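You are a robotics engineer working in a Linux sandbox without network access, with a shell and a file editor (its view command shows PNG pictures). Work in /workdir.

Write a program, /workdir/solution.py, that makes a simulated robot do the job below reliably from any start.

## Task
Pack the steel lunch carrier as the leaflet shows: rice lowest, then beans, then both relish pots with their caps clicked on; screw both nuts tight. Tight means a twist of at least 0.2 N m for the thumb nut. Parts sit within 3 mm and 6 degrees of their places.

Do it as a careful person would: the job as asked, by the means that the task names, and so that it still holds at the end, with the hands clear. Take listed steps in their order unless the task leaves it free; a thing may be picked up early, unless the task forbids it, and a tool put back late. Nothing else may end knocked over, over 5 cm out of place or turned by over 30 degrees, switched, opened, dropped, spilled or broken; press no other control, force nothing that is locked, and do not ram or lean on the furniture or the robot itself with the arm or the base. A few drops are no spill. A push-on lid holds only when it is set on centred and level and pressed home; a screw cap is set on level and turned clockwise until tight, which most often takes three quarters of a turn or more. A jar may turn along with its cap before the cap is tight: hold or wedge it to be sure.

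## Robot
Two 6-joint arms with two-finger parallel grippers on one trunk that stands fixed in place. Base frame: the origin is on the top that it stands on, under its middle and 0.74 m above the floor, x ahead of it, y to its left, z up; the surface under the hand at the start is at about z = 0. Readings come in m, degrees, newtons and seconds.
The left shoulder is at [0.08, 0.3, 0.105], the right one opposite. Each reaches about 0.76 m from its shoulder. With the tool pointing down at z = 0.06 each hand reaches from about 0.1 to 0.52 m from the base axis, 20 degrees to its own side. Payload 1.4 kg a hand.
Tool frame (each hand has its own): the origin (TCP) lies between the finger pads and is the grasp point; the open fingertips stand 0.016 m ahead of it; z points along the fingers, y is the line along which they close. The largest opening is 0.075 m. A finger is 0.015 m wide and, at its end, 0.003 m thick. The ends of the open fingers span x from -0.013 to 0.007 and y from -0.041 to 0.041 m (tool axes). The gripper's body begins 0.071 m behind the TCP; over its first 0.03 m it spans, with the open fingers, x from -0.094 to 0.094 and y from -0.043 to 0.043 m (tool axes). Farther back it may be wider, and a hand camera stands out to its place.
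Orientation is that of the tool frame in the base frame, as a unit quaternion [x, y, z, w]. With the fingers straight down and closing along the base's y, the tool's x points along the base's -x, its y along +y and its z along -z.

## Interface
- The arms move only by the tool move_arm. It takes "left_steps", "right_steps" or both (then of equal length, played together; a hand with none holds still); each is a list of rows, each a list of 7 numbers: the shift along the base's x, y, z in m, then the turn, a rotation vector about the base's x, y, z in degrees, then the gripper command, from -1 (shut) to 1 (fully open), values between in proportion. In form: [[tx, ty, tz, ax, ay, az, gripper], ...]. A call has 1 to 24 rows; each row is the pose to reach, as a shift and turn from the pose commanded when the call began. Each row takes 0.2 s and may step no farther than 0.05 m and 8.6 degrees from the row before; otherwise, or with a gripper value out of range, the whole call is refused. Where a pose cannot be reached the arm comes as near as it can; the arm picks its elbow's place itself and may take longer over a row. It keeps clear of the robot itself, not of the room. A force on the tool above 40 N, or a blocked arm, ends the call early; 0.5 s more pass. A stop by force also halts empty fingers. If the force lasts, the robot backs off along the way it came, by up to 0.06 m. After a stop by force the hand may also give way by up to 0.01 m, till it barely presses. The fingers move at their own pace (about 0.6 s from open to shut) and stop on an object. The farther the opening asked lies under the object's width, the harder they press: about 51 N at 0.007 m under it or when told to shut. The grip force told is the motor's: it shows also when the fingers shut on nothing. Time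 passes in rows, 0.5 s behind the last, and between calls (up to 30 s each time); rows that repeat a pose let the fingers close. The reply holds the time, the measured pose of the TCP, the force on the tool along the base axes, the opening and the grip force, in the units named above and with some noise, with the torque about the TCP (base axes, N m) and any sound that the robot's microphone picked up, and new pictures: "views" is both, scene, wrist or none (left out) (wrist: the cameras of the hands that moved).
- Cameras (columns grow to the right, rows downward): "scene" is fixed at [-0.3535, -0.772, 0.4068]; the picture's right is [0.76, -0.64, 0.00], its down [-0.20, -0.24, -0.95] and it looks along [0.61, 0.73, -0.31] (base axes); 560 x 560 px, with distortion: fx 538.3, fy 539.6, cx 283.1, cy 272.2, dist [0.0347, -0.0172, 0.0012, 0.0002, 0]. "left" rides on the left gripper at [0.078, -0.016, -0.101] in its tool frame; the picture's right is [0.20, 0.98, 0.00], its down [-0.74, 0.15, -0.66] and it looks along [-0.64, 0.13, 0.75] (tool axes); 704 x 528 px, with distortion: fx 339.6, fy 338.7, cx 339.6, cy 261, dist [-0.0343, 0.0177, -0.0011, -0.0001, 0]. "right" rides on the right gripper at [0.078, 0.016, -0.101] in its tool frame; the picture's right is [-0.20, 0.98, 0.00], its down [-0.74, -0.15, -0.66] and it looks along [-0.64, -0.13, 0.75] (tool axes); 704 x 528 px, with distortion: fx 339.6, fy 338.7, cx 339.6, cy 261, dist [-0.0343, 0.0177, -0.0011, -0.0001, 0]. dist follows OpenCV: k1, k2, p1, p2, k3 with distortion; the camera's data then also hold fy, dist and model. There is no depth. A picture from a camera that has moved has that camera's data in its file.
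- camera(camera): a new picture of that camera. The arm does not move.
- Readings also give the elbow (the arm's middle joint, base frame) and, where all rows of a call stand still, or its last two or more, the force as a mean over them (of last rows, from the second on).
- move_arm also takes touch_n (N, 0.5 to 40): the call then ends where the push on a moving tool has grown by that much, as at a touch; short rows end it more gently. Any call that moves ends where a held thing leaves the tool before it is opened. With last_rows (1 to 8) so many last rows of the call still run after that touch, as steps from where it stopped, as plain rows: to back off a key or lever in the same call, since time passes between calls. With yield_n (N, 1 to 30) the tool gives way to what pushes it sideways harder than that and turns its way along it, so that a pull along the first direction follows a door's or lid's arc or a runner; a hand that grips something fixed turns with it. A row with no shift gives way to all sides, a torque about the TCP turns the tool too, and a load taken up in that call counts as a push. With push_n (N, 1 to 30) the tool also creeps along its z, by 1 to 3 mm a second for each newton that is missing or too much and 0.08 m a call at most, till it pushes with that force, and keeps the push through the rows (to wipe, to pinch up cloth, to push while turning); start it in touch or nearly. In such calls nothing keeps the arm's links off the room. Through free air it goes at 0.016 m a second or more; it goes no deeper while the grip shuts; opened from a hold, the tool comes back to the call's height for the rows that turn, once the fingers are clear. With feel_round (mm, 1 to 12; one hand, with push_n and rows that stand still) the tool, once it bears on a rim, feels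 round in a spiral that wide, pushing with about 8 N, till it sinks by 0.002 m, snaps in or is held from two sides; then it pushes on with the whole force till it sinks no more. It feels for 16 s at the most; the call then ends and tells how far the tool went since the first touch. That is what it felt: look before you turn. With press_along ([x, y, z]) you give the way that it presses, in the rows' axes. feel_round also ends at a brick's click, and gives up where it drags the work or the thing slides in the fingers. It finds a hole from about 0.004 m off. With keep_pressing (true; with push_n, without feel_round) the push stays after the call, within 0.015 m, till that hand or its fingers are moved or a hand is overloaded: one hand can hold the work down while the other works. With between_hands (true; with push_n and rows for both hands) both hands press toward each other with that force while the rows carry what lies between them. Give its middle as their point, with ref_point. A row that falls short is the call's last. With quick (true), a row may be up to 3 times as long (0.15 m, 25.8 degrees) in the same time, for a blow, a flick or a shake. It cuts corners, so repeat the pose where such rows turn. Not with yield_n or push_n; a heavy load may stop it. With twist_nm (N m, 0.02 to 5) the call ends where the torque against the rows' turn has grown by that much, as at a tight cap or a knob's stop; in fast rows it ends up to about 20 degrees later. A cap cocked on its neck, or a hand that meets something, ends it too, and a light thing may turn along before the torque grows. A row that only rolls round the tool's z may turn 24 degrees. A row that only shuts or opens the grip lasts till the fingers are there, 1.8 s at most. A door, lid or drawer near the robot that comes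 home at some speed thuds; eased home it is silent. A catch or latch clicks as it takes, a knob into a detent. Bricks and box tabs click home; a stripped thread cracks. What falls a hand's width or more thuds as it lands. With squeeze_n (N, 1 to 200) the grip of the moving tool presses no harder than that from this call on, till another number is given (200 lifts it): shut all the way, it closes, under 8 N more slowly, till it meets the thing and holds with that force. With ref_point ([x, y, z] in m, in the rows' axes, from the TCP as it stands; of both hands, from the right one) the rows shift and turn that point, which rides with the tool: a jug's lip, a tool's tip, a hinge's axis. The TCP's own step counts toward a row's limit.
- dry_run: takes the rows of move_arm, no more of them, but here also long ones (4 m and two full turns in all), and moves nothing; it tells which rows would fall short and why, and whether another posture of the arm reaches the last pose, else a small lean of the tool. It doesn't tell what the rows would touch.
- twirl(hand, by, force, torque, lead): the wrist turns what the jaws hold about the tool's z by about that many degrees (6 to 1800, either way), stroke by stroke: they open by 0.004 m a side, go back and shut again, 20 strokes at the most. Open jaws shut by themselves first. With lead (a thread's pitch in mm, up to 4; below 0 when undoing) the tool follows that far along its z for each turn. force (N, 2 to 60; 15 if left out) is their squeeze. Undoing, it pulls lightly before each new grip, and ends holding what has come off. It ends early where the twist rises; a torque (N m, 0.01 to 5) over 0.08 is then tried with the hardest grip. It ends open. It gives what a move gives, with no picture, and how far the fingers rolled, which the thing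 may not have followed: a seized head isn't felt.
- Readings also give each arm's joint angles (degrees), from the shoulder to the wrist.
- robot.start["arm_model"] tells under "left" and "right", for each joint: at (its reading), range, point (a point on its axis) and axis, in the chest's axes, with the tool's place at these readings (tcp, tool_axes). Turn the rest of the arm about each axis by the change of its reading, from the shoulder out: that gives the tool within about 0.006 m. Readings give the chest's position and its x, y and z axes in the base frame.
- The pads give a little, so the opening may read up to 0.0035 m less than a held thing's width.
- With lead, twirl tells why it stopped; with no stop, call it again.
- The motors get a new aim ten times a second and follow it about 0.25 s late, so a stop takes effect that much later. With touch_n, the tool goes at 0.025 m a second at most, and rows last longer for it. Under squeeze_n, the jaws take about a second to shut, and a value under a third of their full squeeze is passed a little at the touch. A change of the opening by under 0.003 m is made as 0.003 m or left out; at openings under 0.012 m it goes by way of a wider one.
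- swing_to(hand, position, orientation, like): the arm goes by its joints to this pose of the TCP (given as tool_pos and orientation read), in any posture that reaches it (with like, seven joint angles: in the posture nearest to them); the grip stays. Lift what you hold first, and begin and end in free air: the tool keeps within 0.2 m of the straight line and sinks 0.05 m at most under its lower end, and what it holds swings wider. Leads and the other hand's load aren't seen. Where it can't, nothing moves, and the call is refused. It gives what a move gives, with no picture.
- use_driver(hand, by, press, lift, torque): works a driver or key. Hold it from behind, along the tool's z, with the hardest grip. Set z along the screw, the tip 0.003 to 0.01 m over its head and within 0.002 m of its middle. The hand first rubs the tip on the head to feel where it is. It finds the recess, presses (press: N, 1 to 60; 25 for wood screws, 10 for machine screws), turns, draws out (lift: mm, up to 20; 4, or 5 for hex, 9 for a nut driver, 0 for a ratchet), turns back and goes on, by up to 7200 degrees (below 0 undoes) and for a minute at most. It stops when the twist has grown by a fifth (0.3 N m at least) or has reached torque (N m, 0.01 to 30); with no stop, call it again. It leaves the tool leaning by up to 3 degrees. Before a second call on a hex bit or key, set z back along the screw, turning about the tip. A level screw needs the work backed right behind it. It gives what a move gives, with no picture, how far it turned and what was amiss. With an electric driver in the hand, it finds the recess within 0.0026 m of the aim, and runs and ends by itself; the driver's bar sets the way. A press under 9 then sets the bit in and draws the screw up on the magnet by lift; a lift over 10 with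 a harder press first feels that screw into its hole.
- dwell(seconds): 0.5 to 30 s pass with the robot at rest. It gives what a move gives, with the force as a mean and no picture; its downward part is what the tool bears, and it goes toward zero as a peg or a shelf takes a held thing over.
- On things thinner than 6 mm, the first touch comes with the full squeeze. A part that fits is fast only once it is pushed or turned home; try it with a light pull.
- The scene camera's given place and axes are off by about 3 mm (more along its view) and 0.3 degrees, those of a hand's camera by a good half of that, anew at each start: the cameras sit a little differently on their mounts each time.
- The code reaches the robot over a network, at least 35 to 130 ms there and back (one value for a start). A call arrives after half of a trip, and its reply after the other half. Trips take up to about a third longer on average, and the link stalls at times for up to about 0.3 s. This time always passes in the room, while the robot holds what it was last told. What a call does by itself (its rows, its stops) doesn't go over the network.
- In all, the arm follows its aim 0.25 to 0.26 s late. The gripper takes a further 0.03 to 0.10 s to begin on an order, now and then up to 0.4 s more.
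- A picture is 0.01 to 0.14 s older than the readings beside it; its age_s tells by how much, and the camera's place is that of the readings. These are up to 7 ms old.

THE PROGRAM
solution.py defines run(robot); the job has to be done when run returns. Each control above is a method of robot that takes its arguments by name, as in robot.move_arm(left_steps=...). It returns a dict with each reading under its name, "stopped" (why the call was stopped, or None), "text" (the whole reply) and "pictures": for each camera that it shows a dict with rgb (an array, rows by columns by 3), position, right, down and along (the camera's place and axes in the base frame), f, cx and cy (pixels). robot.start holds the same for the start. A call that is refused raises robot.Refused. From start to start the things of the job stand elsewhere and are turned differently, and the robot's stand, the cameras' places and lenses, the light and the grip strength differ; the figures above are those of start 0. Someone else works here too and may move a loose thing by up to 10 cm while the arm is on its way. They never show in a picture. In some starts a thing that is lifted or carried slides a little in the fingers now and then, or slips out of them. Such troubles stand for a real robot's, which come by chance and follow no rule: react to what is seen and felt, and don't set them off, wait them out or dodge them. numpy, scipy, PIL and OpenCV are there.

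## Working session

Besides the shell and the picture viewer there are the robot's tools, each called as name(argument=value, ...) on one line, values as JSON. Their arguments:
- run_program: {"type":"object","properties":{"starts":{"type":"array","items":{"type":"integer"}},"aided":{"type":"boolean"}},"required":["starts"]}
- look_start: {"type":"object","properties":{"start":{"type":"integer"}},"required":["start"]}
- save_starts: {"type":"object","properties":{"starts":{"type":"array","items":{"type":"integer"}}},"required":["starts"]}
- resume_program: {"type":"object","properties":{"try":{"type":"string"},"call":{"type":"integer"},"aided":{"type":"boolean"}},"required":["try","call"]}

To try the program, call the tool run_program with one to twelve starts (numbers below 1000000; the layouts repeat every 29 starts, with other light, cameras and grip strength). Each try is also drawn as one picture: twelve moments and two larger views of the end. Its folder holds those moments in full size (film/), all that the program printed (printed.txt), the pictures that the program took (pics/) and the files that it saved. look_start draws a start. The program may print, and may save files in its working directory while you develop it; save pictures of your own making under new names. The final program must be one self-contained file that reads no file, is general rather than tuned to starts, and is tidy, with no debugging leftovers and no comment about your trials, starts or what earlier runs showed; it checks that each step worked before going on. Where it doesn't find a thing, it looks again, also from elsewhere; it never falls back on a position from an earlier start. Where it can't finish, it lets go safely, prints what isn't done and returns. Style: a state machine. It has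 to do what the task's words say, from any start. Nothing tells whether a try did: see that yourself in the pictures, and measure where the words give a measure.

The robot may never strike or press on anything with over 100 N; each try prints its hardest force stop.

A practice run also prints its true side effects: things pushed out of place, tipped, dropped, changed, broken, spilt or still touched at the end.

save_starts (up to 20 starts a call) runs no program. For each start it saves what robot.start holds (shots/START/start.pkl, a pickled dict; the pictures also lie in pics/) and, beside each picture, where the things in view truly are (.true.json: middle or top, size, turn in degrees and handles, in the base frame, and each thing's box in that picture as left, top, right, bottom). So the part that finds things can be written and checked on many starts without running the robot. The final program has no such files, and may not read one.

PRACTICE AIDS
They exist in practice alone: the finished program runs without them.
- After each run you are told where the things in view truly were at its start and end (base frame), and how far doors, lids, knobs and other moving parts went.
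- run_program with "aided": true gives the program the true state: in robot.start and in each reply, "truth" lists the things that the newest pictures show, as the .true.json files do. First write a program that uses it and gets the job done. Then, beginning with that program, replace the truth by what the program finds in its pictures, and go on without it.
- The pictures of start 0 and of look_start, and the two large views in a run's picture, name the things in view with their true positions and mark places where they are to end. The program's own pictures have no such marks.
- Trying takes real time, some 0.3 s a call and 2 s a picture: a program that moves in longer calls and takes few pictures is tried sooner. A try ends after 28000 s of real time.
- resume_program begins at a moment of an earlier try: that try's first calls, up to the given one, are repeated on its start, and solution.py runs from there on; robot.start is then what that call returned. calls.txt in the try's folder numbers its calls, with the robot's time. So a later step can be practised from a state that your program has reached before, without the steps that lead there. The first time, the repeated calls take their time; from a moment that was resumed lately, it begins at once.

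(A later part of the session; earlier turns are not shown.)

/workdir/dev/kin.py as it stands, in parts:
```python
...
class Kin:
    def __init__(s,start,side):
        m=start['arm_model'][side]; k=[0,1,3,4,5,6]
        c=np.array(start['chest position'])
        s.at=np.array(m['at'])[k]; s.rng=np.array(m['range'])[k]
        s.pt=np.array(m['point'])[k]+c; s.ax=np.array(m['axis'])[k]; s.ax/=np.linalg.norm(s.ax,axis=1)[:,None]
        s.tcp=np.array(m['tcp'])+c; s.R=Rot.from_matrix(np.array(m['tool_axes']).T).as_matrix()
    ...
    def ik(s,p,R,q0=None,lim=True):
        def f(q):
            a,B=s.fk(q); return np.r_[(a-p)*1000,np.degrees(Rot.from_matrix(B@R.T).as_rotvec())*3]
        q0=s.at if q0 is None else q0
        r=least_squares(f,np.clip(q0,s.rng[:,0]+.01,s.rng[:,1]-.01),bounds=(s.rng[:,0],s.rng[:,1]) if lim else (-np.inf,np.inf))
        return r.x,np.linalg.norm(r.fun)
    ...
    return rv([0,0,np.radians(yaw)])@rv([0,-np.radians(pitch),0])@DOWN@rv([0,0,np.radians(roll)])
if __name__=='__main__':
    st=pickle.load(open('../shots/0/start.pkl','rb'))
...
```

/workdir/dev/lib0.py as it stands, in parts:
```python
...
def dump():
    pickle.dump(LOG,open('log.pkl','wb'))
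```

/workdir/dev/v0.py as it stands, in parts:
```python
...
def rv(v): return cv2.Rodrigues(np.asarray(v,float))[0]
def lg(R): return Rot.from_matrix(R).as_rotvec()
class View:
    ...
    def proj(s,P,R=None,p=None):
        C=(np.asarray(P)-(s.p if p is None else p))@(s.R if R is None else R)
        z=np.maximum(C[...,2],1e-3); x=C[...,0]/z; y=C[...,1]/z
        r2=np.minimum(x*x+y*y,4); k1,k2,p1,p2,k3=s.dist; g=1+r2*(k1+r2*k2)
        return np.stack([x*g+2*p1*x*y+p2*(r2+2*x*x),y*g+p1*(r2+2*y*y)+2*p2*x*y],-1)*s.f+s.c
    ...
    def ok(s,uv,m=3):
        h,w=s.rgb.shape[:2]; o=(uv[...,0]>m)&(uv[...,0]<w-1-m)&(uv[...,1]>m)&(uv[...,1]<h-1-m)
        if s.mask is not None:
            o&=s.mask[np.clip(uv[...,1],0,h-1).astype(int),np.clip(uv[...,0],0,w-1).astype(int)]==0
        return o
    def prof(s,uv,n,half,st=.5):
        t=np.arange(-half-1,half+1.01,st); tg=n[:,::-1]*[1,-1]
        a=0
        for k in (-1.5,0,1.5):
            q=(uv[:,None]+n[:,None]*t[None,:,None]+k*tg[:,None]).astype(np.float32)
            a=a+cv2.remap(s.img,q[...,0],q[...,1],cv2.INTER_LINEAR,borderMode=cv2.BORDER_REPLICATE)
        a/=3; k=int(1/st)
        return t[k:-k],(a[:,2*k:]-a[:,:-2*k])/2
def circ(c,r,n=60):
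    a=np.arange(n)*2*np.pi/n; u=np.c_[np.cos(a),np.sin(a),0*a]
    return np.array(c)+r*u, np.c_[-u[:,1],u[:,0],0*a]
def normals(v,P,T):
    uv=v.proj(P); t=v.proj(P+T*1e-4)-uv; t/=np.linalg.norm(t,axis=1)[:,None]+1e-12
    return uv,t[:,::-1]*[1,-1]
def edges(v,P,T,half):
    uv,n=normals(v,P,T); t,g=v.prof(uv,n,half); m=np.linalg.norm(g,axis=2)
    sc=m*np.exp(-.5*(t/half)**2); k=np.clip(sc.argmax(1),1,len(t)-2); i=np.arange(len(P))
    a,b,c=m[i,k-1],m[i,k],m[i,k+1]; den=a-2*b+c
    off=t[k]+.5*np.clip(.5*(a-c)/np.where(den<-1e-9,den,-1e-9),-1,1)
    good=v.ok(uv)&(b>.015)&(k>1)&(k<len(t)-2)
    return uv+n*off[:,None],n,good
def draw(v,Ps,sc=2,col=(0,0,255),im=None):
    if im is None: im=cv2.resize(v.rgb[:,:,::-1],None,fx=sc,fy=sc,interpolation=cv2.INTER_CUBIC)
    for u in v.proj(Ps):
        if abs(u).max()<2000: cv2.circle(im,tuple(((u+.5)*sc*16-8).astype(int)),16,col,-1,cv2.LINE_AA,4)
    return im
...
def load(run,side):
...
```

View /tmp/a.png

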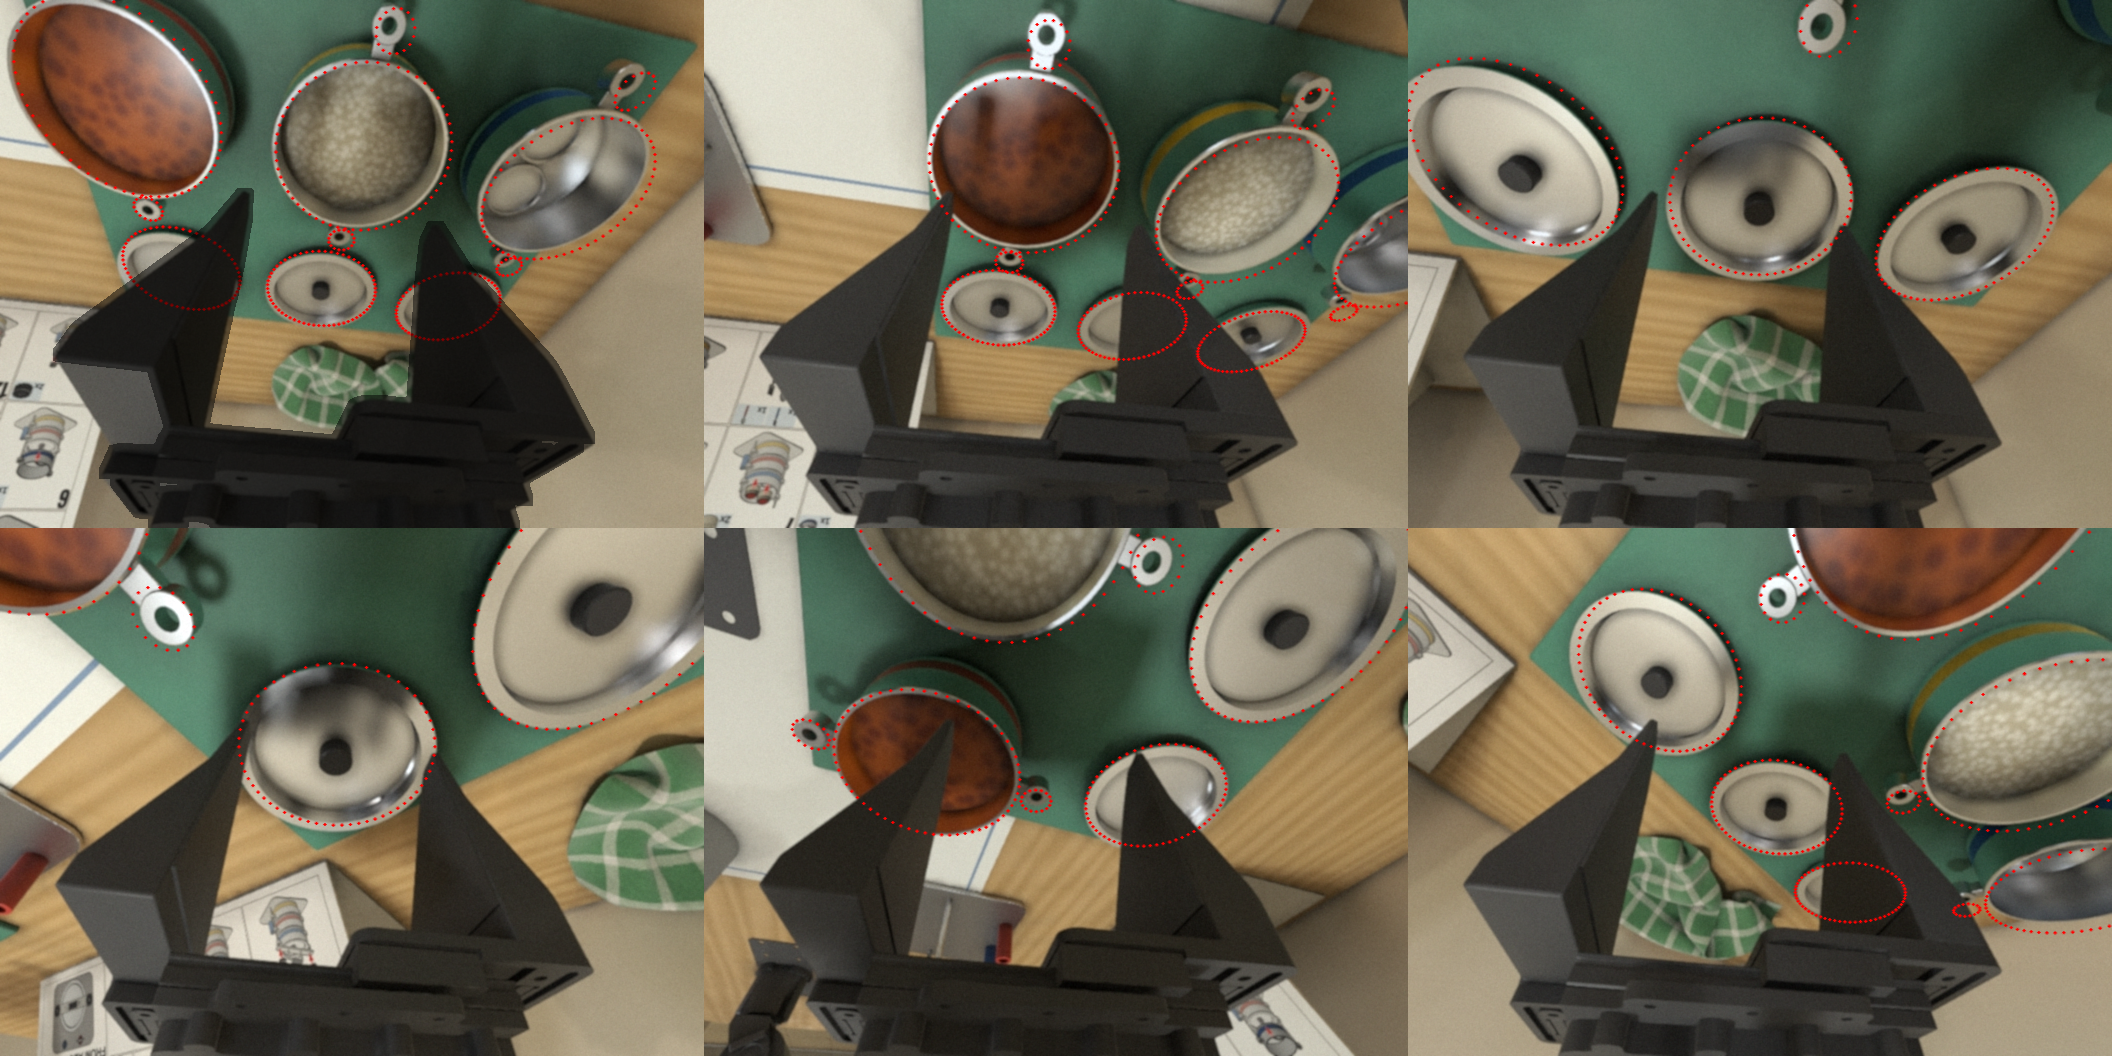

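```bash
cd /workdir/dev; cat > ba1.py <<'E'
import sys
from v0 import *
from scipy.sparse import lil_matrix
G0=dict(lr=.052,lz=.0135,lri=.044,tr=.050,tz=.054,tri=.0475,ed=.0635,ez=.05,er=.008,eh=.004,dy=.13,lx=.363)
def model(G,level,mv=(0,0)):
    out=[]
    for k in (-1,0,1):
        y=.314+k*.13; x=.205
        out.append(circ([G['lx'],y,G['lz']],G['lr']))
        if level>0: out.append(circ([G['lx'],y,G['lz']],G['lri']))
        if k==1: x+=mv[0]; y+=mv[1]
        if k==1 and mv[0]: continue
        out.append(circ([x,y,G['tz']],G['tr']))
        if level>1: out.append(circ([x,y,G['tz']],G['tri']))
        for s in (-1,1):
            if level>0:
                out.append(circ([x+s*G['ed'],y,G['ez']],G['er'],16)); out.append(circ([x+s*G['ed'],y,G['ez']],G['eh'],12))
    return np.vstack([o[0] for o in out]),np.vstack([o[1] for o in out])
def fitpose(v,P,T,half):
    uv,n,g=edges(v,P,T,half)
    def f(x): 
        r=((v.proj(P[g],v.R@rv(x[:3]),v.p+x[3:])-uv[g])*n[g]).sum(1)
        return r
    r=least_squares(f,np.zeros(6),loss='cauchy',f_scale=max(.4,half/6),x_scale=[.01]*3+[.001]*3)
    v.R=v.R@rv(r.x[:3]); v.p=v.p+r.x[3:]
    return g.sum(),np.median(abs(r.fun))
if __name__=='__main__':
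    run=sys.argv[1]; V,st=load(run,'left'); V=V[:25]+V[33:35]
    mv=(.023,-.02) if run.endswith('t1') else (0,0)
    G=dict(G0)
    for v in V:
        for h,l in ((14,0),(10,0),(6,0),(4,1),(3,1)): 
            r=fitpose(v,*model(G,l,mv),h)
    keys=['lr','lz','lri','tr','tri','ed','ez','er','eh','lx']
    for it in range(4):
        P,T=model(G,2,mv); M=[edges(v,P,T,2.5) for v in V]
        def f(x):
            g=dict(G); g.update({k:G[k]+x[i] for i,k in enumerate(keys)}); P,_=model(g,2,mv); o=[]
            for j,(v,(uv,n,gd)) in enumerate(zip(V,M)):
                y=x[len(keys)+6*j:][:6]; o.append(((v.proj(P[gd],v.R@rv(y[:3]),v.p+y[3:])-uv[gd])*n[gd]).sum(1))
            return np.concatenate(o)
        n=[m[2].sum() for m in M]; S=lil_matrix((sum(n),len(keys)+6*len(V)),dtype=int); S[:,:len(keys)]=1; a=0
        for j,k in enumerate(n): S[a:a+k,len(keys)+6*j:len(keys)+6*j+6]=1; a+=k
        r=least_squares(f,np.zeros(S.shape[1]),jac_sparsity=S,loss='cauchy',f_scale=.4,x_scale='jac',max_nfev=15)
        for i,k in enumerate(keys): G[k]+=r.x[i]
        for j,v in enumerate(V):
            y=r.x[len(keys)+6*j:][:6]; v.R=v.R@rv(y[:3]); v.p=v.p+y[3:]
        print({k:round(float(G[k])*1e3,2) for k in keys},np.median(abs(r.fun)))
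    out=[]
    for v in V:
        tp=np.array(v.d['left_tool_pos']); tR=Rot.from_quat(v.d['left_orientation']).as_matrix()
        D=v.R@v.R0.T; tt=v.p+D@(tp-v.p0)
        print(np.array(v.d['left_joint angles'])[[0,1,3,4,5,6]],'tcp err',((tt-tp)*1e3).round(1),'rot base',np.degrees(lg(D)).round(2),'tool',np.degrees(tR.T@lg(D)).round(2))
        out.append(dict(q=np.array(v.d['left_joint angles'])[[0,1,3,4,5,6]],tp=tp,tR=tR,R=v.R,p=v.p,R0=v.R0,p0=v.p0,F=v.d['left_contact_force']))
    pickle.dump((out,{k:st[k] for k in('arm_model','chest position')}),open(f'poses_{run}.pkl','wb'))
    P,T=model(G,2,mv)
    ims=[draw(V[i],P,2)[:640,300:1300] for i in (2,7,9,10)]
    cv2.imwrite('/tmp/a.png',np.vstack([np.hstack(ims[:2]),np.hstack(ims[2:])]))
E
python3 ba1.py 006_start1;python3 ba1.py 006_start9
```

```text
{'lr': 52.0, 'lz': 13.63, 'lri': 44.05, 'tr': 49.89, 'tri': 47.64, 'ed': 63.67, 'ez': 49.82, 'er': 7.99, 'eh': 3.65, 'lx': 363.05} 0.48546502669896974
{'lr': 52.01, 'lz': 13.72, 'lri': 44.06, 'tr': 49.86, 'tri': 47.67, 'ed': 63.74, 'ez': 49.66, 'er': 7.95, 'eh': 3.55, 'lx': 363.06} 0.48595077499371064
{'lr': 52.02, 'lz': 13.8, 'lri': 44.07, 'tr': 49.85, 'tri': 47.69, 'ed': 63.76, 'ez': 49.55, 'er': 7.91, 'eh': 3.52, 'lx': 363.07} 0.4799407054872481
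{'lr': 52.03, 'lz': 13.88, 'lri': 44.08, 'tr': 49.84, 'tri': 47.7, 'ed': 63.82, 'ez': 49.48, 'er': 7.85, 'eh': 3.5, 'lx': 363.06} 0.4725781493449278
[ -0.1  -5.6 104.2  80.9  89.8  -0.1] tcp err [ 3.9  0.3 -3.2] rot base [-0.82 -0.8   0.03] tool [ 0.82 -0.8  -0.03]
[ -0.2 -19.  116.9  81.7  89.8  -0.1] tcp err [3.6 0.2 1. ] rot base [-1.13 -0.51 -0.02] tool [ 1.13 -0.51  0.01]
[ 30.7 -13.1 117.3  76.1  89.5  30.6] tcp err [ 0.4 -3.6  1. ] rot base [-2.17  0.31  0.27] tool [ 2.17  0.3  -0.25]
[-33.4 -12.  116.9  75.5  90.2 -33.3] tcp err [ 1.5  4.4 -0.7] rot base [ 0.71 -0.69  0.27] tool [-0.71 -0.69 -0.27]
[-23.1   7.8 101.8  70.7  90.1 -23.2] tcp err [ 0.2  5.2 -6.1] rot base [-0.01 -2.08  0.07] tool [ 0.01 -2.08 -0.07]
[ -0.1  11.6 101.9  66.8  89.8  -0.3] tcp err [ 0.7  0.9 -5.6] rot base [-0.69 -1.86  0.18] tool [ 0.68 -1.87 -0.16]
[16.9 14.8 97.9 66.9 89.6 16.7] tcp err [ 0.3 -2.3 -6.1] rot base [-1.06 -1.55  0.33] tool [ 1.05 -1.56 -0.32]
[ 22.5  16.  101.1  63.1  89.9 -21.9] tcp err [-0.3 -2.7 -5.6] rot base [-0.74 -1.06  0.76] tool [-0.21 -1.28 -0.76]
[ 14.6  -3.5 106.6  76.4  90.  -65.4] tcp err [ 3.4 -2.1 -2.3] rot base [-1.04 -0.15 -0.05] tool [ 0.04 -1.05  0.04]
[ 27.3 -10.3 119.5  71.   89.8 -52.7] tcp err [-0.1 -2.9 -0.9] rot base [-1.39 -0.24  0.35] tool [ 0.   -1.42 -0.35]
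[ 42.6 -26.7 135.3  52.6 106.2  39.9] tcp err [-4.2 -4.7  4.6] rot base [-1.95  1.22 -0.49] tool [ 1.97  1.22 -0.37]
[ 14.1 -40.  141.4  53.7  96.1  13.1] tcp err [ 1.  -1.   1.7] rot base [-0.86 -0.61 -0.66] tool [ 1.06 -0.61  0.22]
[ 14.1 -40.1 141.5  53.8  96.1  13. ] tcp err [ 0.9 -0.9  1.6] rot base [-1.   -0.56 -0.65] tool [ 1.18 -0.56  0.16]
[  8.4  -5.7 114.3  63.7  86.   50.1] tcp err [ 1.3 -1.3 -0.6] rot base [-1.04 -0.63 -0.16] tool [1.2  0.24 0.08]
[ 34.7   1.1 106.   66.5 100.2  84.9] tcp err [ 0.7 -5.2 -0.6] rot base [-1.79  0.49  0.07] tool [ 0.71  1.67 -0.36]
[ 38.7 -13.7 120.3  65.   90.4  81. ] tcp err [-3.  -5.7  3.5] rot base [-2.37 -0.28  0.03] tool [ 1.94  1.37 -0.28]
[ 26.4  -0.5 102.1  75.6  82.2   8.6] tcp err [ 3.7 -2.7  4.9] rot base [-1.92  1.98 -0.14] tool [ 2.44  1.29 -0.11]
[30.7 12.1 94.7 70.3 82.2 12.8] tcp err [-0.3 -3.1 -6.1] rot base [-1.22 -1.34  0.3 ] tool [ 0.74 -1.68 -0.07]
[ 26.4  -0.2 101.7  75.5  82.2   8.6] tcp err [ 3.9 -3.1  4.8] rot base [-1.88  2.08 -0.15] tool [ 2.43  1.4  -0.13]
[ 19.5 -12.  118.9  71.7  82.3   1.6] tcp err [ 0.7 -2.2  2.7] rot base [-1.65  0.48  0.15] tool [ 1.71 -0.07 -0.18]
[ 26.5  -0.6 101.9  75.7  82.2   8.6] tcp err [ 4.6 -1.6  5.1] rot base [-1.95  2.02  0.11] tool [ 2.48  1.28 -0.38]
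[ 24.2  -3.4 104.8  73.9  82.8  26.1] tcp err [ 1.9 -2.5 -1. ] rot base [-1.53 -0.1   0.01] tool [ 1.53 -0.06 -0.03]
[ 26.3  -0.6 102.1  75.6  82.1   8.5] tcp err [ 4.4 -1.6  5.1] rot base [-1.91  1.99  0.14] tool [ 2.42  1.27 -0.4 ]
[29.1  2.  99.6 78.  81.7 -8.6] tcp err [ 6.  -1.6  2.8] rot base [-2.1   2.35  0.17] tool [ 3.09  0.54 -0.34]
[ 26.5  -0.2 101.8  76.   81.9   8.3] tcp err [ 3.8 -2.8  5.1] rot base [-2.05  2.03 -0.1 ] tool [ 2.58  1.29 -0.14]
[ 41.6  -6.  104.2  87.4  82.1 -13.2] tcp err [ 0.1 -0.8  9.4] rot base [-3.57  1.52 -0.38] tool [ 3.28 -1.91  0.91]
[  3.2  -0.5  98.9  87.3  82.  -11.6] tcp err [ 3.3 -0.3 -2.7] rot base [-0.82 -1.    0.08] tool [ 0.54 -1.17  0.14]
{'lr': 52.09, 'lz': 13.72, 'lri': 43.99, 'tr': 49.9, 'tri': 47.58, 'ed': 63.4, 'ez': 49.46, 'er': 7.85, 'eh': 3.65, 'lx': 363.09} 0.5073841851336127
{'lr': 52.11, 'lz': 13.84, 'lri': 44.0, 'tr': 49.87, 'tri': 47.6, 'ed': 63.13, 'ez': 49.04, 'er': 7.69, 'eh': 3.38, 'lx': 363.09} 0.5061800857953089
{'lr': 52.12, 'lz': 13.99, 'lri': 44.0, 'tr': 49.85, 'tri': 47.59, 'ed': 62.96, 'ez': 48.8, 'er': 7.68, 'eh': 3.15, 'lx': 363.08} 0.4923931900553177
{'lr': 52.13, 'lz': 14.14, 'lri': 44.02, 'tr': 49.85, 'tri': 47.57, 'ed': 62.99, 'ez': 48.59, 'er': 7.71, 'eh': 3.12, 'lx': 363.05} 0.4819912573610582
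[  0.1  -5.3 104.3  80.8  89.9   0. ] tcp err [ 4.5 -1.9  1.2] rot base [ 1.49  2.21 -0.41] tool [-1.48  2.22  0.41]
[  0.3 -19.  117.1  81.7  89.9   0.1] tcp err [2.2 1.  3.4] rot base [ 0.9   1.59 -0.93] tool [-0.88  1.6   0.93]
[ 30.6 -13.4 117.8  75.9  89.6  30.5] tcp err [3.7 0.1 0.8] rot base [ 0.73  0.63 -0.79] tool [-0.74  0.63  0.79]
[-33.3 -11.7 116.3  75.8  90.3 -33.4] tcp err [ 0.9 -0.3  1.3] rot base [ 0.91  1.9  -1.04] tool [-0.91  1.9   1.03]
[-22.8   7.7 102.1  70.6  90.2 -23.1] tcp err [ 0.4  0.6 -3.8] rot base [ 0.71  1.01 -1.13] tool [-0.72  1.01  1.13]
[ -0.1  11.8 101.7  66.7  89.9  -0.4] tcp err [ 0.4 -0.2 -4.7] rot base [ 1.15  0.19 -0.79] tool [-1.15  0.2   0.79]
[17.  15.1 97.5 67.1 89.7 16.8] tcp err [ 1.6 -0.7 -5.7] rot base [ 1.31 -0.55 -0.64] tool [-1.31 -0.54  0.65]
[ 22.7  15.8 101.2  63.   89.8 -22.1] tcp err [ 1.8 -1.4 -3.5] rot base [ 1.69  0.31 -0.28] tool [-0.98  1.41  0.27]
[ 14.4  -3.6 107.1  76.3  90.  -65.6] tcp err [ 4.3 -1.1 -0.8] rot base [ 0.98  1.43 -1.12] tool [1.24 1.21 1.12]
[ 27.2 -10.2 119.5  71.1  89.8 -52.8] tcp err [ 2.4 -0.5  0.3] rot base [ 0.95  0.65 -0.71] tool [0.48 1.05 0.71]
[ 42.8 -26.8 135.1  52.7 106.6  39.7] tcp err [-1.4 -0.3  5.2] rot base [-0.04  0.61 -0.83] tool [0.39 0.61 0.74]
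[ 14.6 -40.2 141.5  53.8  96.4  13. ] tcp err [ 1.4 -0.2  0.9] rot base [ 0.94  1.5  -0.33] tool [-0.7   1.5   0.71]
[ 14.6 -40.2 141.5  53.8  96.4  13.1] tcp err [ 1.4 -0.2  0.9] rot base [ 0.96  1.49 -0.34] tool [-0.72  1.49  0.72]
[  8.9  -5.3 113.9  63.8  86.1  50.5] tcp err [ 1.6 -0.9 -2.8] rot base [ 1.58  1.23 -0.75] tool [-1.98 -0.01  0.83]
[ 34.8   1.6 105.6  66.6 100.5  85.3] tcp err [ 3.  -1.4 -2.8] rot base [ 1.43  0.67 -0.64] tool [-1.27 -0.61  0.96]
[ 38.6 -13.  119.7  64.9  90.4  80.5] tcp err [ 0.9 -2.9  2.6] rot base [ 0.91  0.33 -0.46] tool [-0.88 -0.29  0.53]
[ 26.4  -0.5 102.   75.5  82.1   8.6] tcp err [ 3.4 -1.2 -3.6] rot base [ 1.27  0.09 -0.81] tool [-1.16  0.59  0.77]
[30.7 12.6 94.5 69.8 82.1 12.9] tcp err [ 1.7  0.3 -5.5] rot base [ 1.15 -0.58 -0.93] tool [-1.25 -0.06  0.98]
[ 26.5   0.2 101.8  75.2  82.1   8.5] tcp err [ 3.5 -0.7 -3.8] rot base [ 1.17  0.16 -0.53] tool [-1.05  0.59  0.48]
[ 19.4 -12.2 119.3  71.6  82.2   1.4] tcp err [2.2 0.3 2.7] rot base [ 0.72  1.51 -0.93] tool [-0.2   1.78  0.69]
[ 26.5  -0.7 102.5  75.1  82.1   8.5] tcp err [ 3.9 -0.5 -3.2] rot base [ 1.26  0.1  -0.54] tool [-1.15  0.56  0.5 ]
[ 24.2  -3.1 104.6  74.   82.7  26. ] tcp err [ 2.7 -0.5 -3.3] rot base [ 1.17  0.34 -1.01] tool [-1.16  0.46  0.97]
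[ 26.2  -0.6 102.   75.5  82.3   8.4] tcp err [ 4.1 -0.4 -3.8] rot base [ 1.31  0.07 -0.52] tool [-1.21  0.54  0.49]
[29.2  2.1 99.4 78.1 81.7 -8.7] tcp err [ 6.4 -2.6 -1.5] rot base [ 1.62  0.99 -0.15] tool [-0.67  1.78 -0.09]
[ 26.6  -0.2 101.8  75.9  81.8   8.2] tcp err [ 3.1 -1.5 -3.6] rot base [ 1.26  0.18 -0.84] tool [-1.12  0.69  0.77]
[ 42.3  -7.4 111.3  76.8  82.  -15.4] tcp err [1.7 2.6 9. ] rot base [-0.88  1.48 -1.49] tool [1.76 0.25 1.42]
[  5.7  -2.4 106.8  76.3  82.1 -11.9] tcp err [ 1.8 -0.2 -2.3] rot base [ 1.07  0.71 -1.15] tool [-0.79  1.15  1.02]
```

View /tmp/a.png

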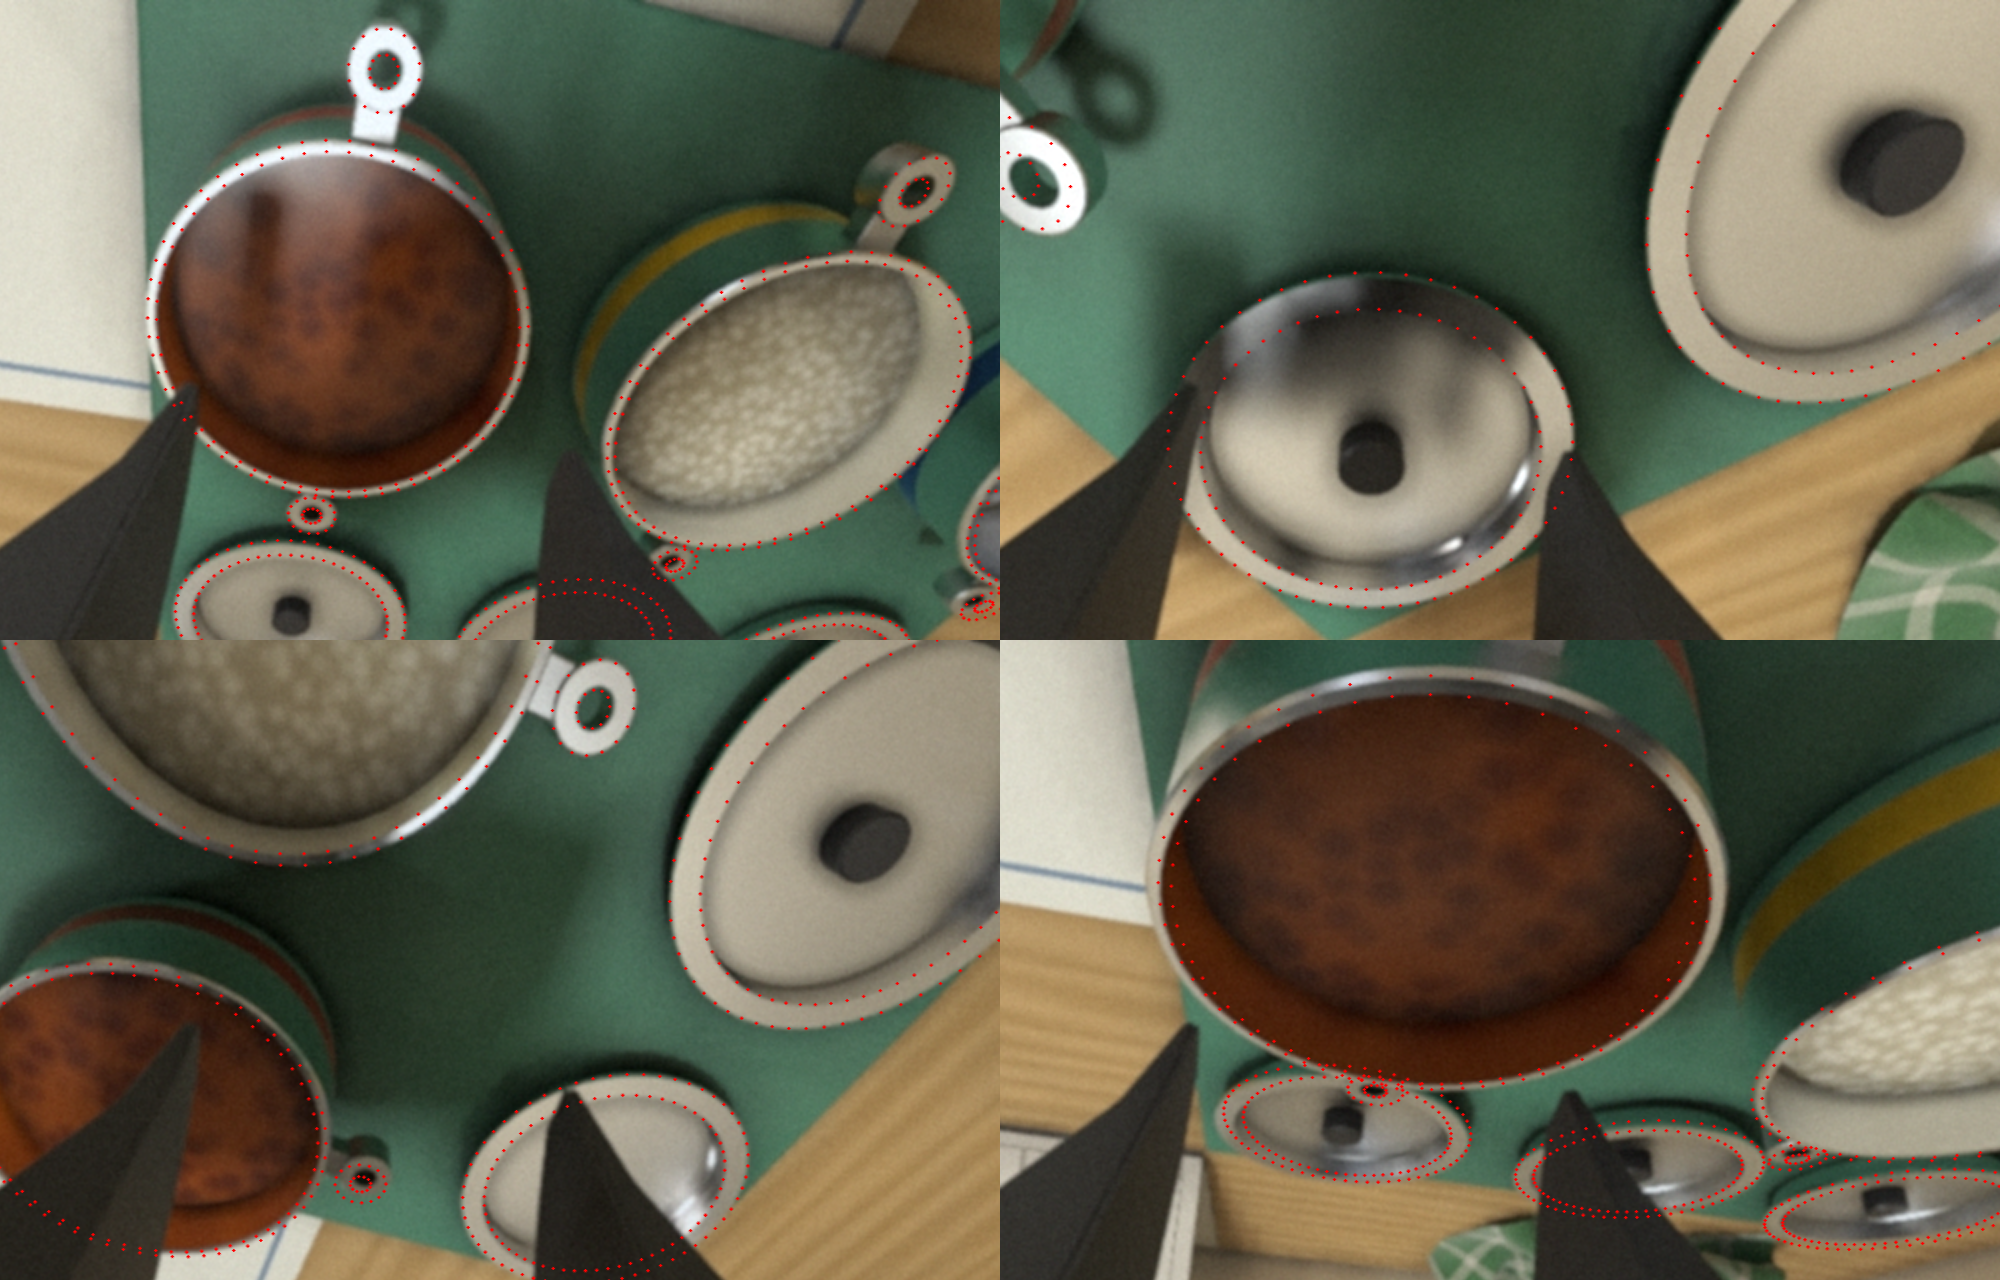

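```bash
cd /workdir/dev; cat > ba2.py <<'E'
import sys
from v0 import *
from kin import Kin
G0=dict(lr=.052,lz=.0145,lri=.044,tr=.050,tz=.054,ed=.064,ez=.049,er=.008,eh=.0037,lx=.363,bx0=.125,bx1=.425,by0=.114,by1=.514,tx=.205)
def line(a,b,n):
    a,b=np.array(a),np.array(b); t=np.linspace(.03,.97,n)[:,None]; return a+(b-a)*t,np.tile((b-a)/np.linalg.norm(b-a),(n,1))
def model(G,level,mv=False):
    out=[]
    for k in (-1,0,1):
        y=.314+k*.13; x=G['tx']
        out.append(circ([G['lx'],y,G['lz']],G['lr'])+(1,))
        if level>0: out.append(circ([G['lx'],y,G['lz']],G['lri'])+(0,))
        if k==1 and mv: continue
        out.append(circ([x,y,G['tz']],G['tr'])+(1,))
        for s in (-1,1):
            if level>0:
                out.append(circ([x+s*G['ed'],y,G['ez']],G['er'],16)+(1,)); out.append(circ([x+s*G['ed'],y,G['ez']],G['eh'],12)+(-1,))
    return np.vstack([o[0] for o in out]),np.vstack([o[1] for o in out]),np.concatenate([np.full(len(o[0]),o[2]) for o in out])
def edges2(v,P,T,pol,half):
    uv,n=normals(v,P,T)
    out=v.proj(P+np.c_[T[:,1],-T[:,0],0*T[:,0]]*1e-4)-uv; n=n*np.sign((n*out).sum(1))[:,None]
    t,g=v.prof(uv,n,half); m=np.where(pol[:,None]!=0,np.maximum(0,-pol[:,None]*(g[...,0]+g[...,2])),np.linalg.norm(g,axis=2))
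    sc=m*np.exp(-.5*(t/half)**2); k=np.clip(sc.argmax(1),1,len(t)-2); i=np.arange(len(P))
    a,b,c=m[i,k-1],m[i,k],m[i,k+1]; den=a-2*b+c
    off=t[k]+.5*np.clip(.5*(a-c)/np.where(den<-1e-9,den,-1e-9),-1,1)
    good=v.ok(uv)&(b>.02)&(k>1)&(k<len(t)-2)
    return uv+n*off[:,None],n,good
def lin(v,G,keys,level,mv,half):
    P,T,pol=model(G,level,mv); uv,n,g=edges2(v,P,T,pol,half)
    f=lambda P,R,p:((v.proj(P[g],R,p)-uv[g])*n[g]).sum(1)
    r=f(P,v.R,v.p); e=1e-6; I=np.eye(3)*e
    J=[(f(P,v.R@rv(d),v.p)-r)/e for d in I]+[(f(P,v.R,v.p+d)-r)/e for d in I]
    for k in keys: J.append((f(model({**G,k:G[k]+e},level,mv)[0],v.R,v.p)-r)/e)
    return r,np.array(J).T
def solve(r,J,c):
    x=np.zeros(J.shape[1])
    for s in (4*c,2*c,c,c,c):
        w=1/(1+((r+J@x)/s)**2); x=-np.linalg.solve((J.T*w)@J+np.eye(len(x))*1e-3,(J.T*w)@r)
    return x
if __name__=='__main__':
    run=sys.argv[1]; V,st=load(run,'left'); V=V[:25]+V[34:35]
    mv=run.endswith('t1'); G=dict(G0)
    for v in V:
        for h,l in ((16,0),(12,0),(8,0),(6,0),(4,1),(3,1)):
            x=solve(*lin(v,G,[],l,mv,h),h/6); v.R=v.R@rv(x[:3]); v.p=v.p+x[3:]
    keys=['lr','lz','lri','tr','ed','ez','er','eh','lx']; K=len(keys)
    for it in range(6):
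        Ls=[lin(v,G,keys,1,mv,3) for v in V]; r=np.concatenate([l[0] for l in Ls]); J=np.zeros((len(r),K+6*len(V))); a=0
        for j,(q,M) in enumerate(Ls): J[a:a+len(q),:K]=M[:,6:]; J[a:a+len(q),K+6*j:K+6*j+6]=M[:,:6]; a+=len(q)
        x=solve(r,J,.4)
        for i,k in enumerate(keys): G[k]+=x[i]
        for j,v in enumerate(V): y=x[K+6*j:][:6]; v.R=v.R@rv(y[:3]); v.p=v.p+y[3:]
    print({k:round(float(G[k])*1e3,2) for k in keys},np.median(abs(r)))
    kin=Kin(st,'left'); out=[]
    for v,l in zip(V,Ls):
        tp=np.array(v.d['left_tool_pos']); tR=Rot.from_quat(v.d['left_orientation']).as_matrix(); q=np.array(v.d['left_joint angles'])[[0,1,3,4,5,6]]
        D=v.R@v.R0.T; tt=v.p+D@(tp-v.p0)
        q0,_=kin.ik(tp,tR,q,False); q1,_=kin.ik(tt,D@tR,q,False)
        print(q,'tcp',((tt-tp)*1e3).round(1),'dq',(q1-q0).round(2),len(l[0]),np.median(abs(l[0])).round(2),(q0-q).round(1))
        out.append(dict(q=q,tp=tp,tR=tR,R=v.R,p=v.p,R0=v.R0,p0=v.p0,F=v.d['left_contact_force']))
    pickle.dump((out,{k:st[k] for k in('arm_model','chest position')}),open(f'poses_{run}.pkl','wb'))
E
python3 ba2.py 006_start1;python3 ba2.py 006_start9
```

```text
{'lr': 52.33, 'lz': 20.59, 'lri': 44.31, 'tr': 50.47, 'ed': 64.13, 'ez': 48.1, 'er': 7.88, 'eh': 3.43, 'lx': 363.06} 0.14522316345720646
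[ -0.1  -5.6 104.2  80.9  89.8  -0.1] tcp [ 0.3 -0.4  1.1] dq [-0.37 -2.03  1.18 -1.5  -0.67 -0.27] 357 0.12 [-0.   0.1 -0.1  0.1 -0.  -0.2]
[ -0.2 -19.  116.9  81.7  89.8  -0.1] tcp [ 0.4 -0.6  0.7] dq [-0.41 -2.25  0.89 -1.22 -0.65 -0.34] 375 0.16 [ 0.  -0.   0.  -0.  -0.  -0.1]
[ 30.7 -13.1 117.3  76.1  89.5  30.6] tcp [-2.3 -4.1  0.7] dq [ 0.77 -2.19  1.21 -1.37 -0.61  1.02] 429 0.18 [-0.1  0.   0.  -0.  -0.1 -0.1]
[-33.4 -12.  116.9  75.5  90.2 -33.3] tcp [-0.7  5.1  0.7] dq [-1.79 -1.69  0.76 -1.42 -0.75 -1.73] 283 0.13 [-0.   0.  -0.  -0.  -0.1 -0. ]
[-23.1   7.8 101.8  70.7  90.1 -23.2] tcp [-0.6  4.4  0.9] dq [-1.23 -1.75  1.4  -1.83 -0.72 -0.95] 251 0.13 [ 0.1  0.  -0.1 -0.1 -0.   0. ]
[ -0.1  11.6 101.9  66.8  89.8  -0.3] tcp [0.1 0.9 1.1] dq [-0.55 -2.12  1.9  -2.04 -0.7  -0.36] 342 0.14 [ 0.   0.   0.1 -0.  -0.   0. ]
[16.9 14.8 97.9 66.9 89.6 16.7] tcp [-0.6 -2.   1.2] dq [-0.   -2.09  2.07 -2.18 -0.68  0.18] 267 0.14 [ 0.  -0.   0.1 -0.1  0.1 -0. ]
[ 22.5  16.  101.1  63.1  89.9 -21.9] tcp [-1.1 -2.3  0.4] dq [ 0.22 -2.07  2.2  -2.35 -0.33  0.6 ] 186 0.18 [ 0.1 -0.1  0.  -0.   0.1  0.1]
[ 14.6  -3.5 106.6  76.4  90.  -65.4] tcp [-0.8 -2.4  1.6] dq [ 0.29 -2.3   1.55 -1.74 -0.42  0.37] 338 0.12 [ 0.  -0.1  0.1 -0.1  0.   0.1]
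[ 27.3 -10.3 119.5  71.   89.8 -52.7] tcp [-1.8 -3.3  1.2] dq [ 0.66 -2.24  1.23 -1.35 -0.35  0.97] 293 0.18 [ 0.1 -0.   0.  -0.   0.1  0.1]
[ 42.6 -26.7 135.3  52.6 106.2  39.9] tcp [-3.7 -5.1  3.4] dq [ 1.36 -1.89  0.51 -0.26 -0.21  1.53] 364 0.3 [ 0.1  0.1 -0.   0.   0.   0.1]
[ 14.1 -40.  141.4  53.7  96.1  13.1] tcp [-0.8 -2.   4.3] dq [ 0.3  -2.54  0.38 -0.04 -0.39  0.22] 331 0.32 [ 0.   0.1 -0.1  0.   0.   0. ]
[ 14.1 -40.1 141.5  53.8  96.1  13. ] tcp [-0.9 -2.   4.2] dq [ 0.23 -2.56  0.4  -0.03 -0.48  0.18] 333 0.31 [ 0.  0. -0. -0. -0.  0.]
[  8.4  -5.7 114.3  63.7  86.   50.1] tcp [-0.5 -1.3  3.4] dq [-0.13 -2.19  1.34 -1.41 -0.7  -0.14] 345 0.16 [-0.  -0.1  0.  -0.   0.1  0. ]
[ 34.7   1.1 106.   66.5 100.2  84.9] tcp [-2.4 -4.6  3.7] dq [ 0.55 -1.98  1.45 -1.67 -0.75  0.66] 332 0.18 [-0.   0.   0.  -0.  -0.   0.1]
[ 38.7 -13.7 120.3  65.   90.4  81. ] tcp [-2.2 -4.2  3.7] dq [ 0.8  -2.05  1.09 -1.38 -0.41  1.04] 327 0.19 [ 0.1  0.1 -0.1  0.1  0.1  0.1]
[ 26.4  -0.5 102.1  75.6  82.2   8.6] tcp [-1.6 -3.7  1.3] dq [ 0.62 -1.97  1.43 -1.78 -0.33  0.67] 321 0.12 [ 0. -0. -0.  0.  0.  0.]
[30.7 12.1 94.7 70.3 82.2 12.8] tcp [-1.2 -3.   1. ] dq [ 0.35 -1.91  1.89 -2.18 -0.31  0.59] 199 0.12 [ 0.   0.1 -0.1  0.1  0.  -0. ]
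[ 26.4  -0.2 101.7  75.5  82.2   8.6] tcp [-1.6 -4.   1.4] dq [ 0.68 -1.93  1.39 -1.76 -0.32  0.7 ] 322 0.11 [ 0.  -0.   0.1 -0.1  0.1  0. ]
[ 19.5 -12.  118.9  71.7  82.3   1.6] tcp [-1.1 -2.7  1.3] dq [ 0.49 -2.25  1.16 -1.29 -0.35  0.5 ] 364 0.14 [-0.1  0.  -0.  -0.  -0.1 -0.1]
[ 26.5  -0.6 101.9  75.7  82.2   8.6] tcp [-1.  -2.7  1.6] dq [ 0.36 -1.98  1.38 -1.71 -0.32  0.64] 323 0.11 [ 0.  -0.   0.  -0.   0.1  0. ]
[ 24.2  -3.4 104.8  73.9  82.8  26.1] tcp [-1.3 -2.9  2.3] dq [ 0.34 -1.94  1.23 -1.5  -0.52  0.4 ] 385 0.12 [-0.  -0.1  0.  -0.   0.1 -0. ]
[ 26.3  -0.6 102.1  75.6  82.1   8.5] tcp [-1.  -2.7  1.5] dq [ 0.38 -1.98  1.39 -1.72 -0.27  0.7 ] 328 0.1 [-0.1  0.1 -0.1  0.1  0.   0. ]
[29.1  2.  99.6 78.  81.7 -8.6] tcp [-1.  -3.5  0.9] dq [ 0.49 -1.85  1.37 -1.84 -0.3   0.77] 244 0.09 [-0.  -0.   0.  -0.  -0.1 -0.1]
[ 26.5  -0.2 101.8  76.   81.9   8.3] tcp [-1.6 -3.9  1.4] dq [ 0.6  -1.96  1.41 -1.77 -0.41  0.67] 322 0.12 [ 0.  -0.   0.1 -0.1  0.1  0.2]
[  3.2  -0.5  98.9  87.3  82.  -11.6] tcp [ 0.3 -0.6 -0.1] dq [-0.2  -2.17  1.52 -1.91 -0.47 -0.13] 396 0.12 [ 0.   0.1 -0.1  0.1  0.   0. ]
{'lr': 52.44, 'lz': 20.51, 'lri': 44.24, 'tr': 50.56, 'ed': 64.15, 'ez': 48.2, 'er': 7.87, 'eh': 3.27, 'lx': 363.02} 0.21669184721483115
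[  0.1  -5.3 104.3  80.8  89.9   0. ] tcp [-0.3 -0.4  1.7] dq [ 1.06 -0.45 -0.06  0.06  1.19  0.15] 421 0.21 [ 0.  -0.  -0.   0.  -0.  -0.1]
[  0.3 -19.  117.1  81.7  89.9   0.1] tcp [-0.8  0.5  1.5] dq [ 1.1  -0.72  0.03  0.07  1.18  0.32] 478 0.24 [ 0.  -0.  -0.  -0.1 -0.  -0. ]
[ 30.6 -13.4 117.8  75.9  89.6  30.5] tcp [ 0.9 -0.3  1. ] dq [ 1.27 -0.23 -0.26 -0.03  1.51  0.51] 451 0.26 [ 0.   0.1 -0.1 -0.1  0.  -0.1]
[-33.3 -11.7 116.3  75.8  90.3 -33.4] tcp [-1.8 -0.2  2. ] dq [ 0.62 -0.75  0.17  0.26  0.87 -0.4 ] 394 0.24 [ 0.1  0.2 -0.1 -0.1  0.1  0. ]
[-22.8   7.7 102.1  70.6  90.2 -23.1] tcp [-0.9 -0.5  1.9] dq [ 0.69 -0.42  0.12  0.19  1.01 -0.17] 299 0.21 [ 0.  -0.  -0.  -0.1  0.   0.1]
[ -0.1  11.8 101.7  66.7  89.9  -0.4] tcp [-0.4 -0.2  1.6] dq [ 0.76 -0.39  0.06  0.06  1.18 -0.01] 335 0.19 [-0.  -0.   0.  -0.  -0.  -0.1]
[17.  15.1 97.5 67.1 89.7 16.8] tcp [ 0.9 -0.4  1.4] dq [ 0.74 -0.17 -0.22  0.01  1.25 -0.08] 277 0.2 [-0.  -0.1  0.2 -0.2 -0.  -0. ]
[ 22.7  15.8 101.2  63.   89.8 -22.1] tcp [ 0.9 -0.8  2. ] dq [ 0.84 -0.12 -0.24  0.1   1.4   0.18] 191 0.22 [ 0.   0.1 -0.  -0.  -0.   0.1]
[ 14.4  -3.6 107.1  76.3  90.  -65.6] tcp [ 0.2 -1.3  3.4] dq [ 1.03 -0.25 -0.37  0.37  1.09  0.13] 336 0.19 [ 0.   0.1 -0.1  0.1 -0.1  0. ]
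[ 27.2 -10.2 119.5  71.1  89.8 -52.8] tcp [ 0.9 -0.8  2.8] dq [ 1.05 -0.09 -0.43  0.3   1.19  0.33] 300 0.23 [ 0.   0.   0.  -0.   0.1 -0. ]
[ 42.8 -26.8 135.1  52.7 106.6  39.7] tcp [ 1.  -0.5  2.1] dq [ 1.26  0.28 -0.5   0.37  1.7   0.36] 357 0.35 [ 0.1 -0.   0.1 -0.   0.   0.1]
[ 14.6 -40.2 141.5  53.8  96.4  13. ] tcp [-0.5 -0.6  2.2] dq [ 1.98 -0.2  -0.36  0.54  1.94  0.87] 370 0.4 [ 0.1  0.1 -0.1 -0.  -0.   0.1]
[ 14.6 -40.2 141.5  53.8  96.4  13.1] tcp [-0.5 -0.6  2.2] dq [ 2.   -0.2  -0.35  0.54  1.96  0.88] 368 0.37 [ 0.   0.1 -0.1 -0.  -0.   0. ]
[  8.9  -5.3 113.9  63.8  86.1  50.5] tcp [-0.8 -0.4  1.2] dq [ 1.05 -0.31 -0.23  0.28  1.45  0.15] 373 0.25 [-0.   0.1  0.  -0.  -0.  -0. ]
[ 34.8   1.6 105.6  66.6 100.5  85.3] tcp [ 0.3 -1.   1.6] dq [ 1.1   0.08 -0.5   0.34  1.71  0.28] 395 0.25 [-0.   0.  -0.  -0.1 -0.1 -0.1]
[ 38.6 -13.  119.7  64.9  90.4  80.5] tcp [1.  0.1 0.6] dq [ 1.13 -0.05 -0.36  0.13  1.91  0.35] 381 0.29 [ 0.   0.1  0.  -0.   0.   0.1]
[ 26.4  -0.5 102.   75.5  82.1   8.6] tcp [ 0.4 -0.9  1. ] dq [ 1.17 -0.08 -0.36  0.03  1.55  0.16] 334 0.17 [-0.   0.1  0.1 -0.  -0.1 -0. ]
[30.7 12.6 94.5 69.8 82.1 12.9] tcp [ 1.  -0.4  0.4] dq [ 0.85  0.06 -0.39  0.06  1.67  0.1 ] 198 0.17 [-0.   0.1 -0.1  0.1 -0.  -0. ]
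[ 26.5   0.2 101.8  75.2  82.1   8.5] tcp [ 0.8 -0.4  0.9] dq [ 0.91 -0.07 -0.34  0.02  1.4   0.2 ] 332 0.16 [-0.   0.1 -0.   0.  -0.   0. ]
[ 19.4 -12.2 119.3  71.6  82.2   1.4] tcp [ 0.2 -0.1  1.2] dq [ 1.29 -0.36 -0.19  0.02  1.45  0.28] 372 0.23 [ 0.   0.   0.  -0.1 -0.1 -0. ]
[ 26.5  -0.7 102.5  75.1  82.1   8.5] tcp [ 1.  -0.2  1.3] dq [ 0.94 -0.1  -0.42  0.06  1.54  0.21] 332 0.15 [ 0.  -0.   0.  -0.1  0.   0. ]
[ 24.2  -3.1 104.6  74.   82.7  26. ] tcp [-0.4 -0.8  0.9] dq [ 1.23 -0.22 -0.25  0.05  1.52  0.15] 407 0.17 [-0.   0.1 -0.  -0.  -0.1 -0. ]
[ 26.2  -0.6 102.   75.5  82.3   8.4] tcp [ 1.2 -0.   1. ] dq [ 0.91 -0.06 -0.37  0.    1.57  0.19] 339 0.16 [ 0.   0.1  0.  -0.  -0.   0.1]
[29.2  2.1 99.4 78.1 81.7 -8.7] tcp [ 1.3 -0.2  1.4] dq [ 0.88 -0.1  -0.37 -0.02  1.47  0.15] 266 0.16 [ 0.   0.2 -0.1  0.   0.1  0. ]
[ 26.6  -0.2 101.8  75.9  81.8   8.2] tcp [ 0.2 -1.1  0.9] dq [ 1.21 -0.06 -0.36  0.04  1.5   0.19] 330 0.18 [ 0.   0.1 -0.  -0.   0.1  0. ]
[  5.7  -2.4 106.8  76.3  82.1 -11.9] tcp [-0.3 -0.5  1.5] dq [ 1.09 -0.44 -0.07  0.04  1.24  0.07] 373 0.18 [ 0.   0.   0.  -0.1  0.   0. ]
```

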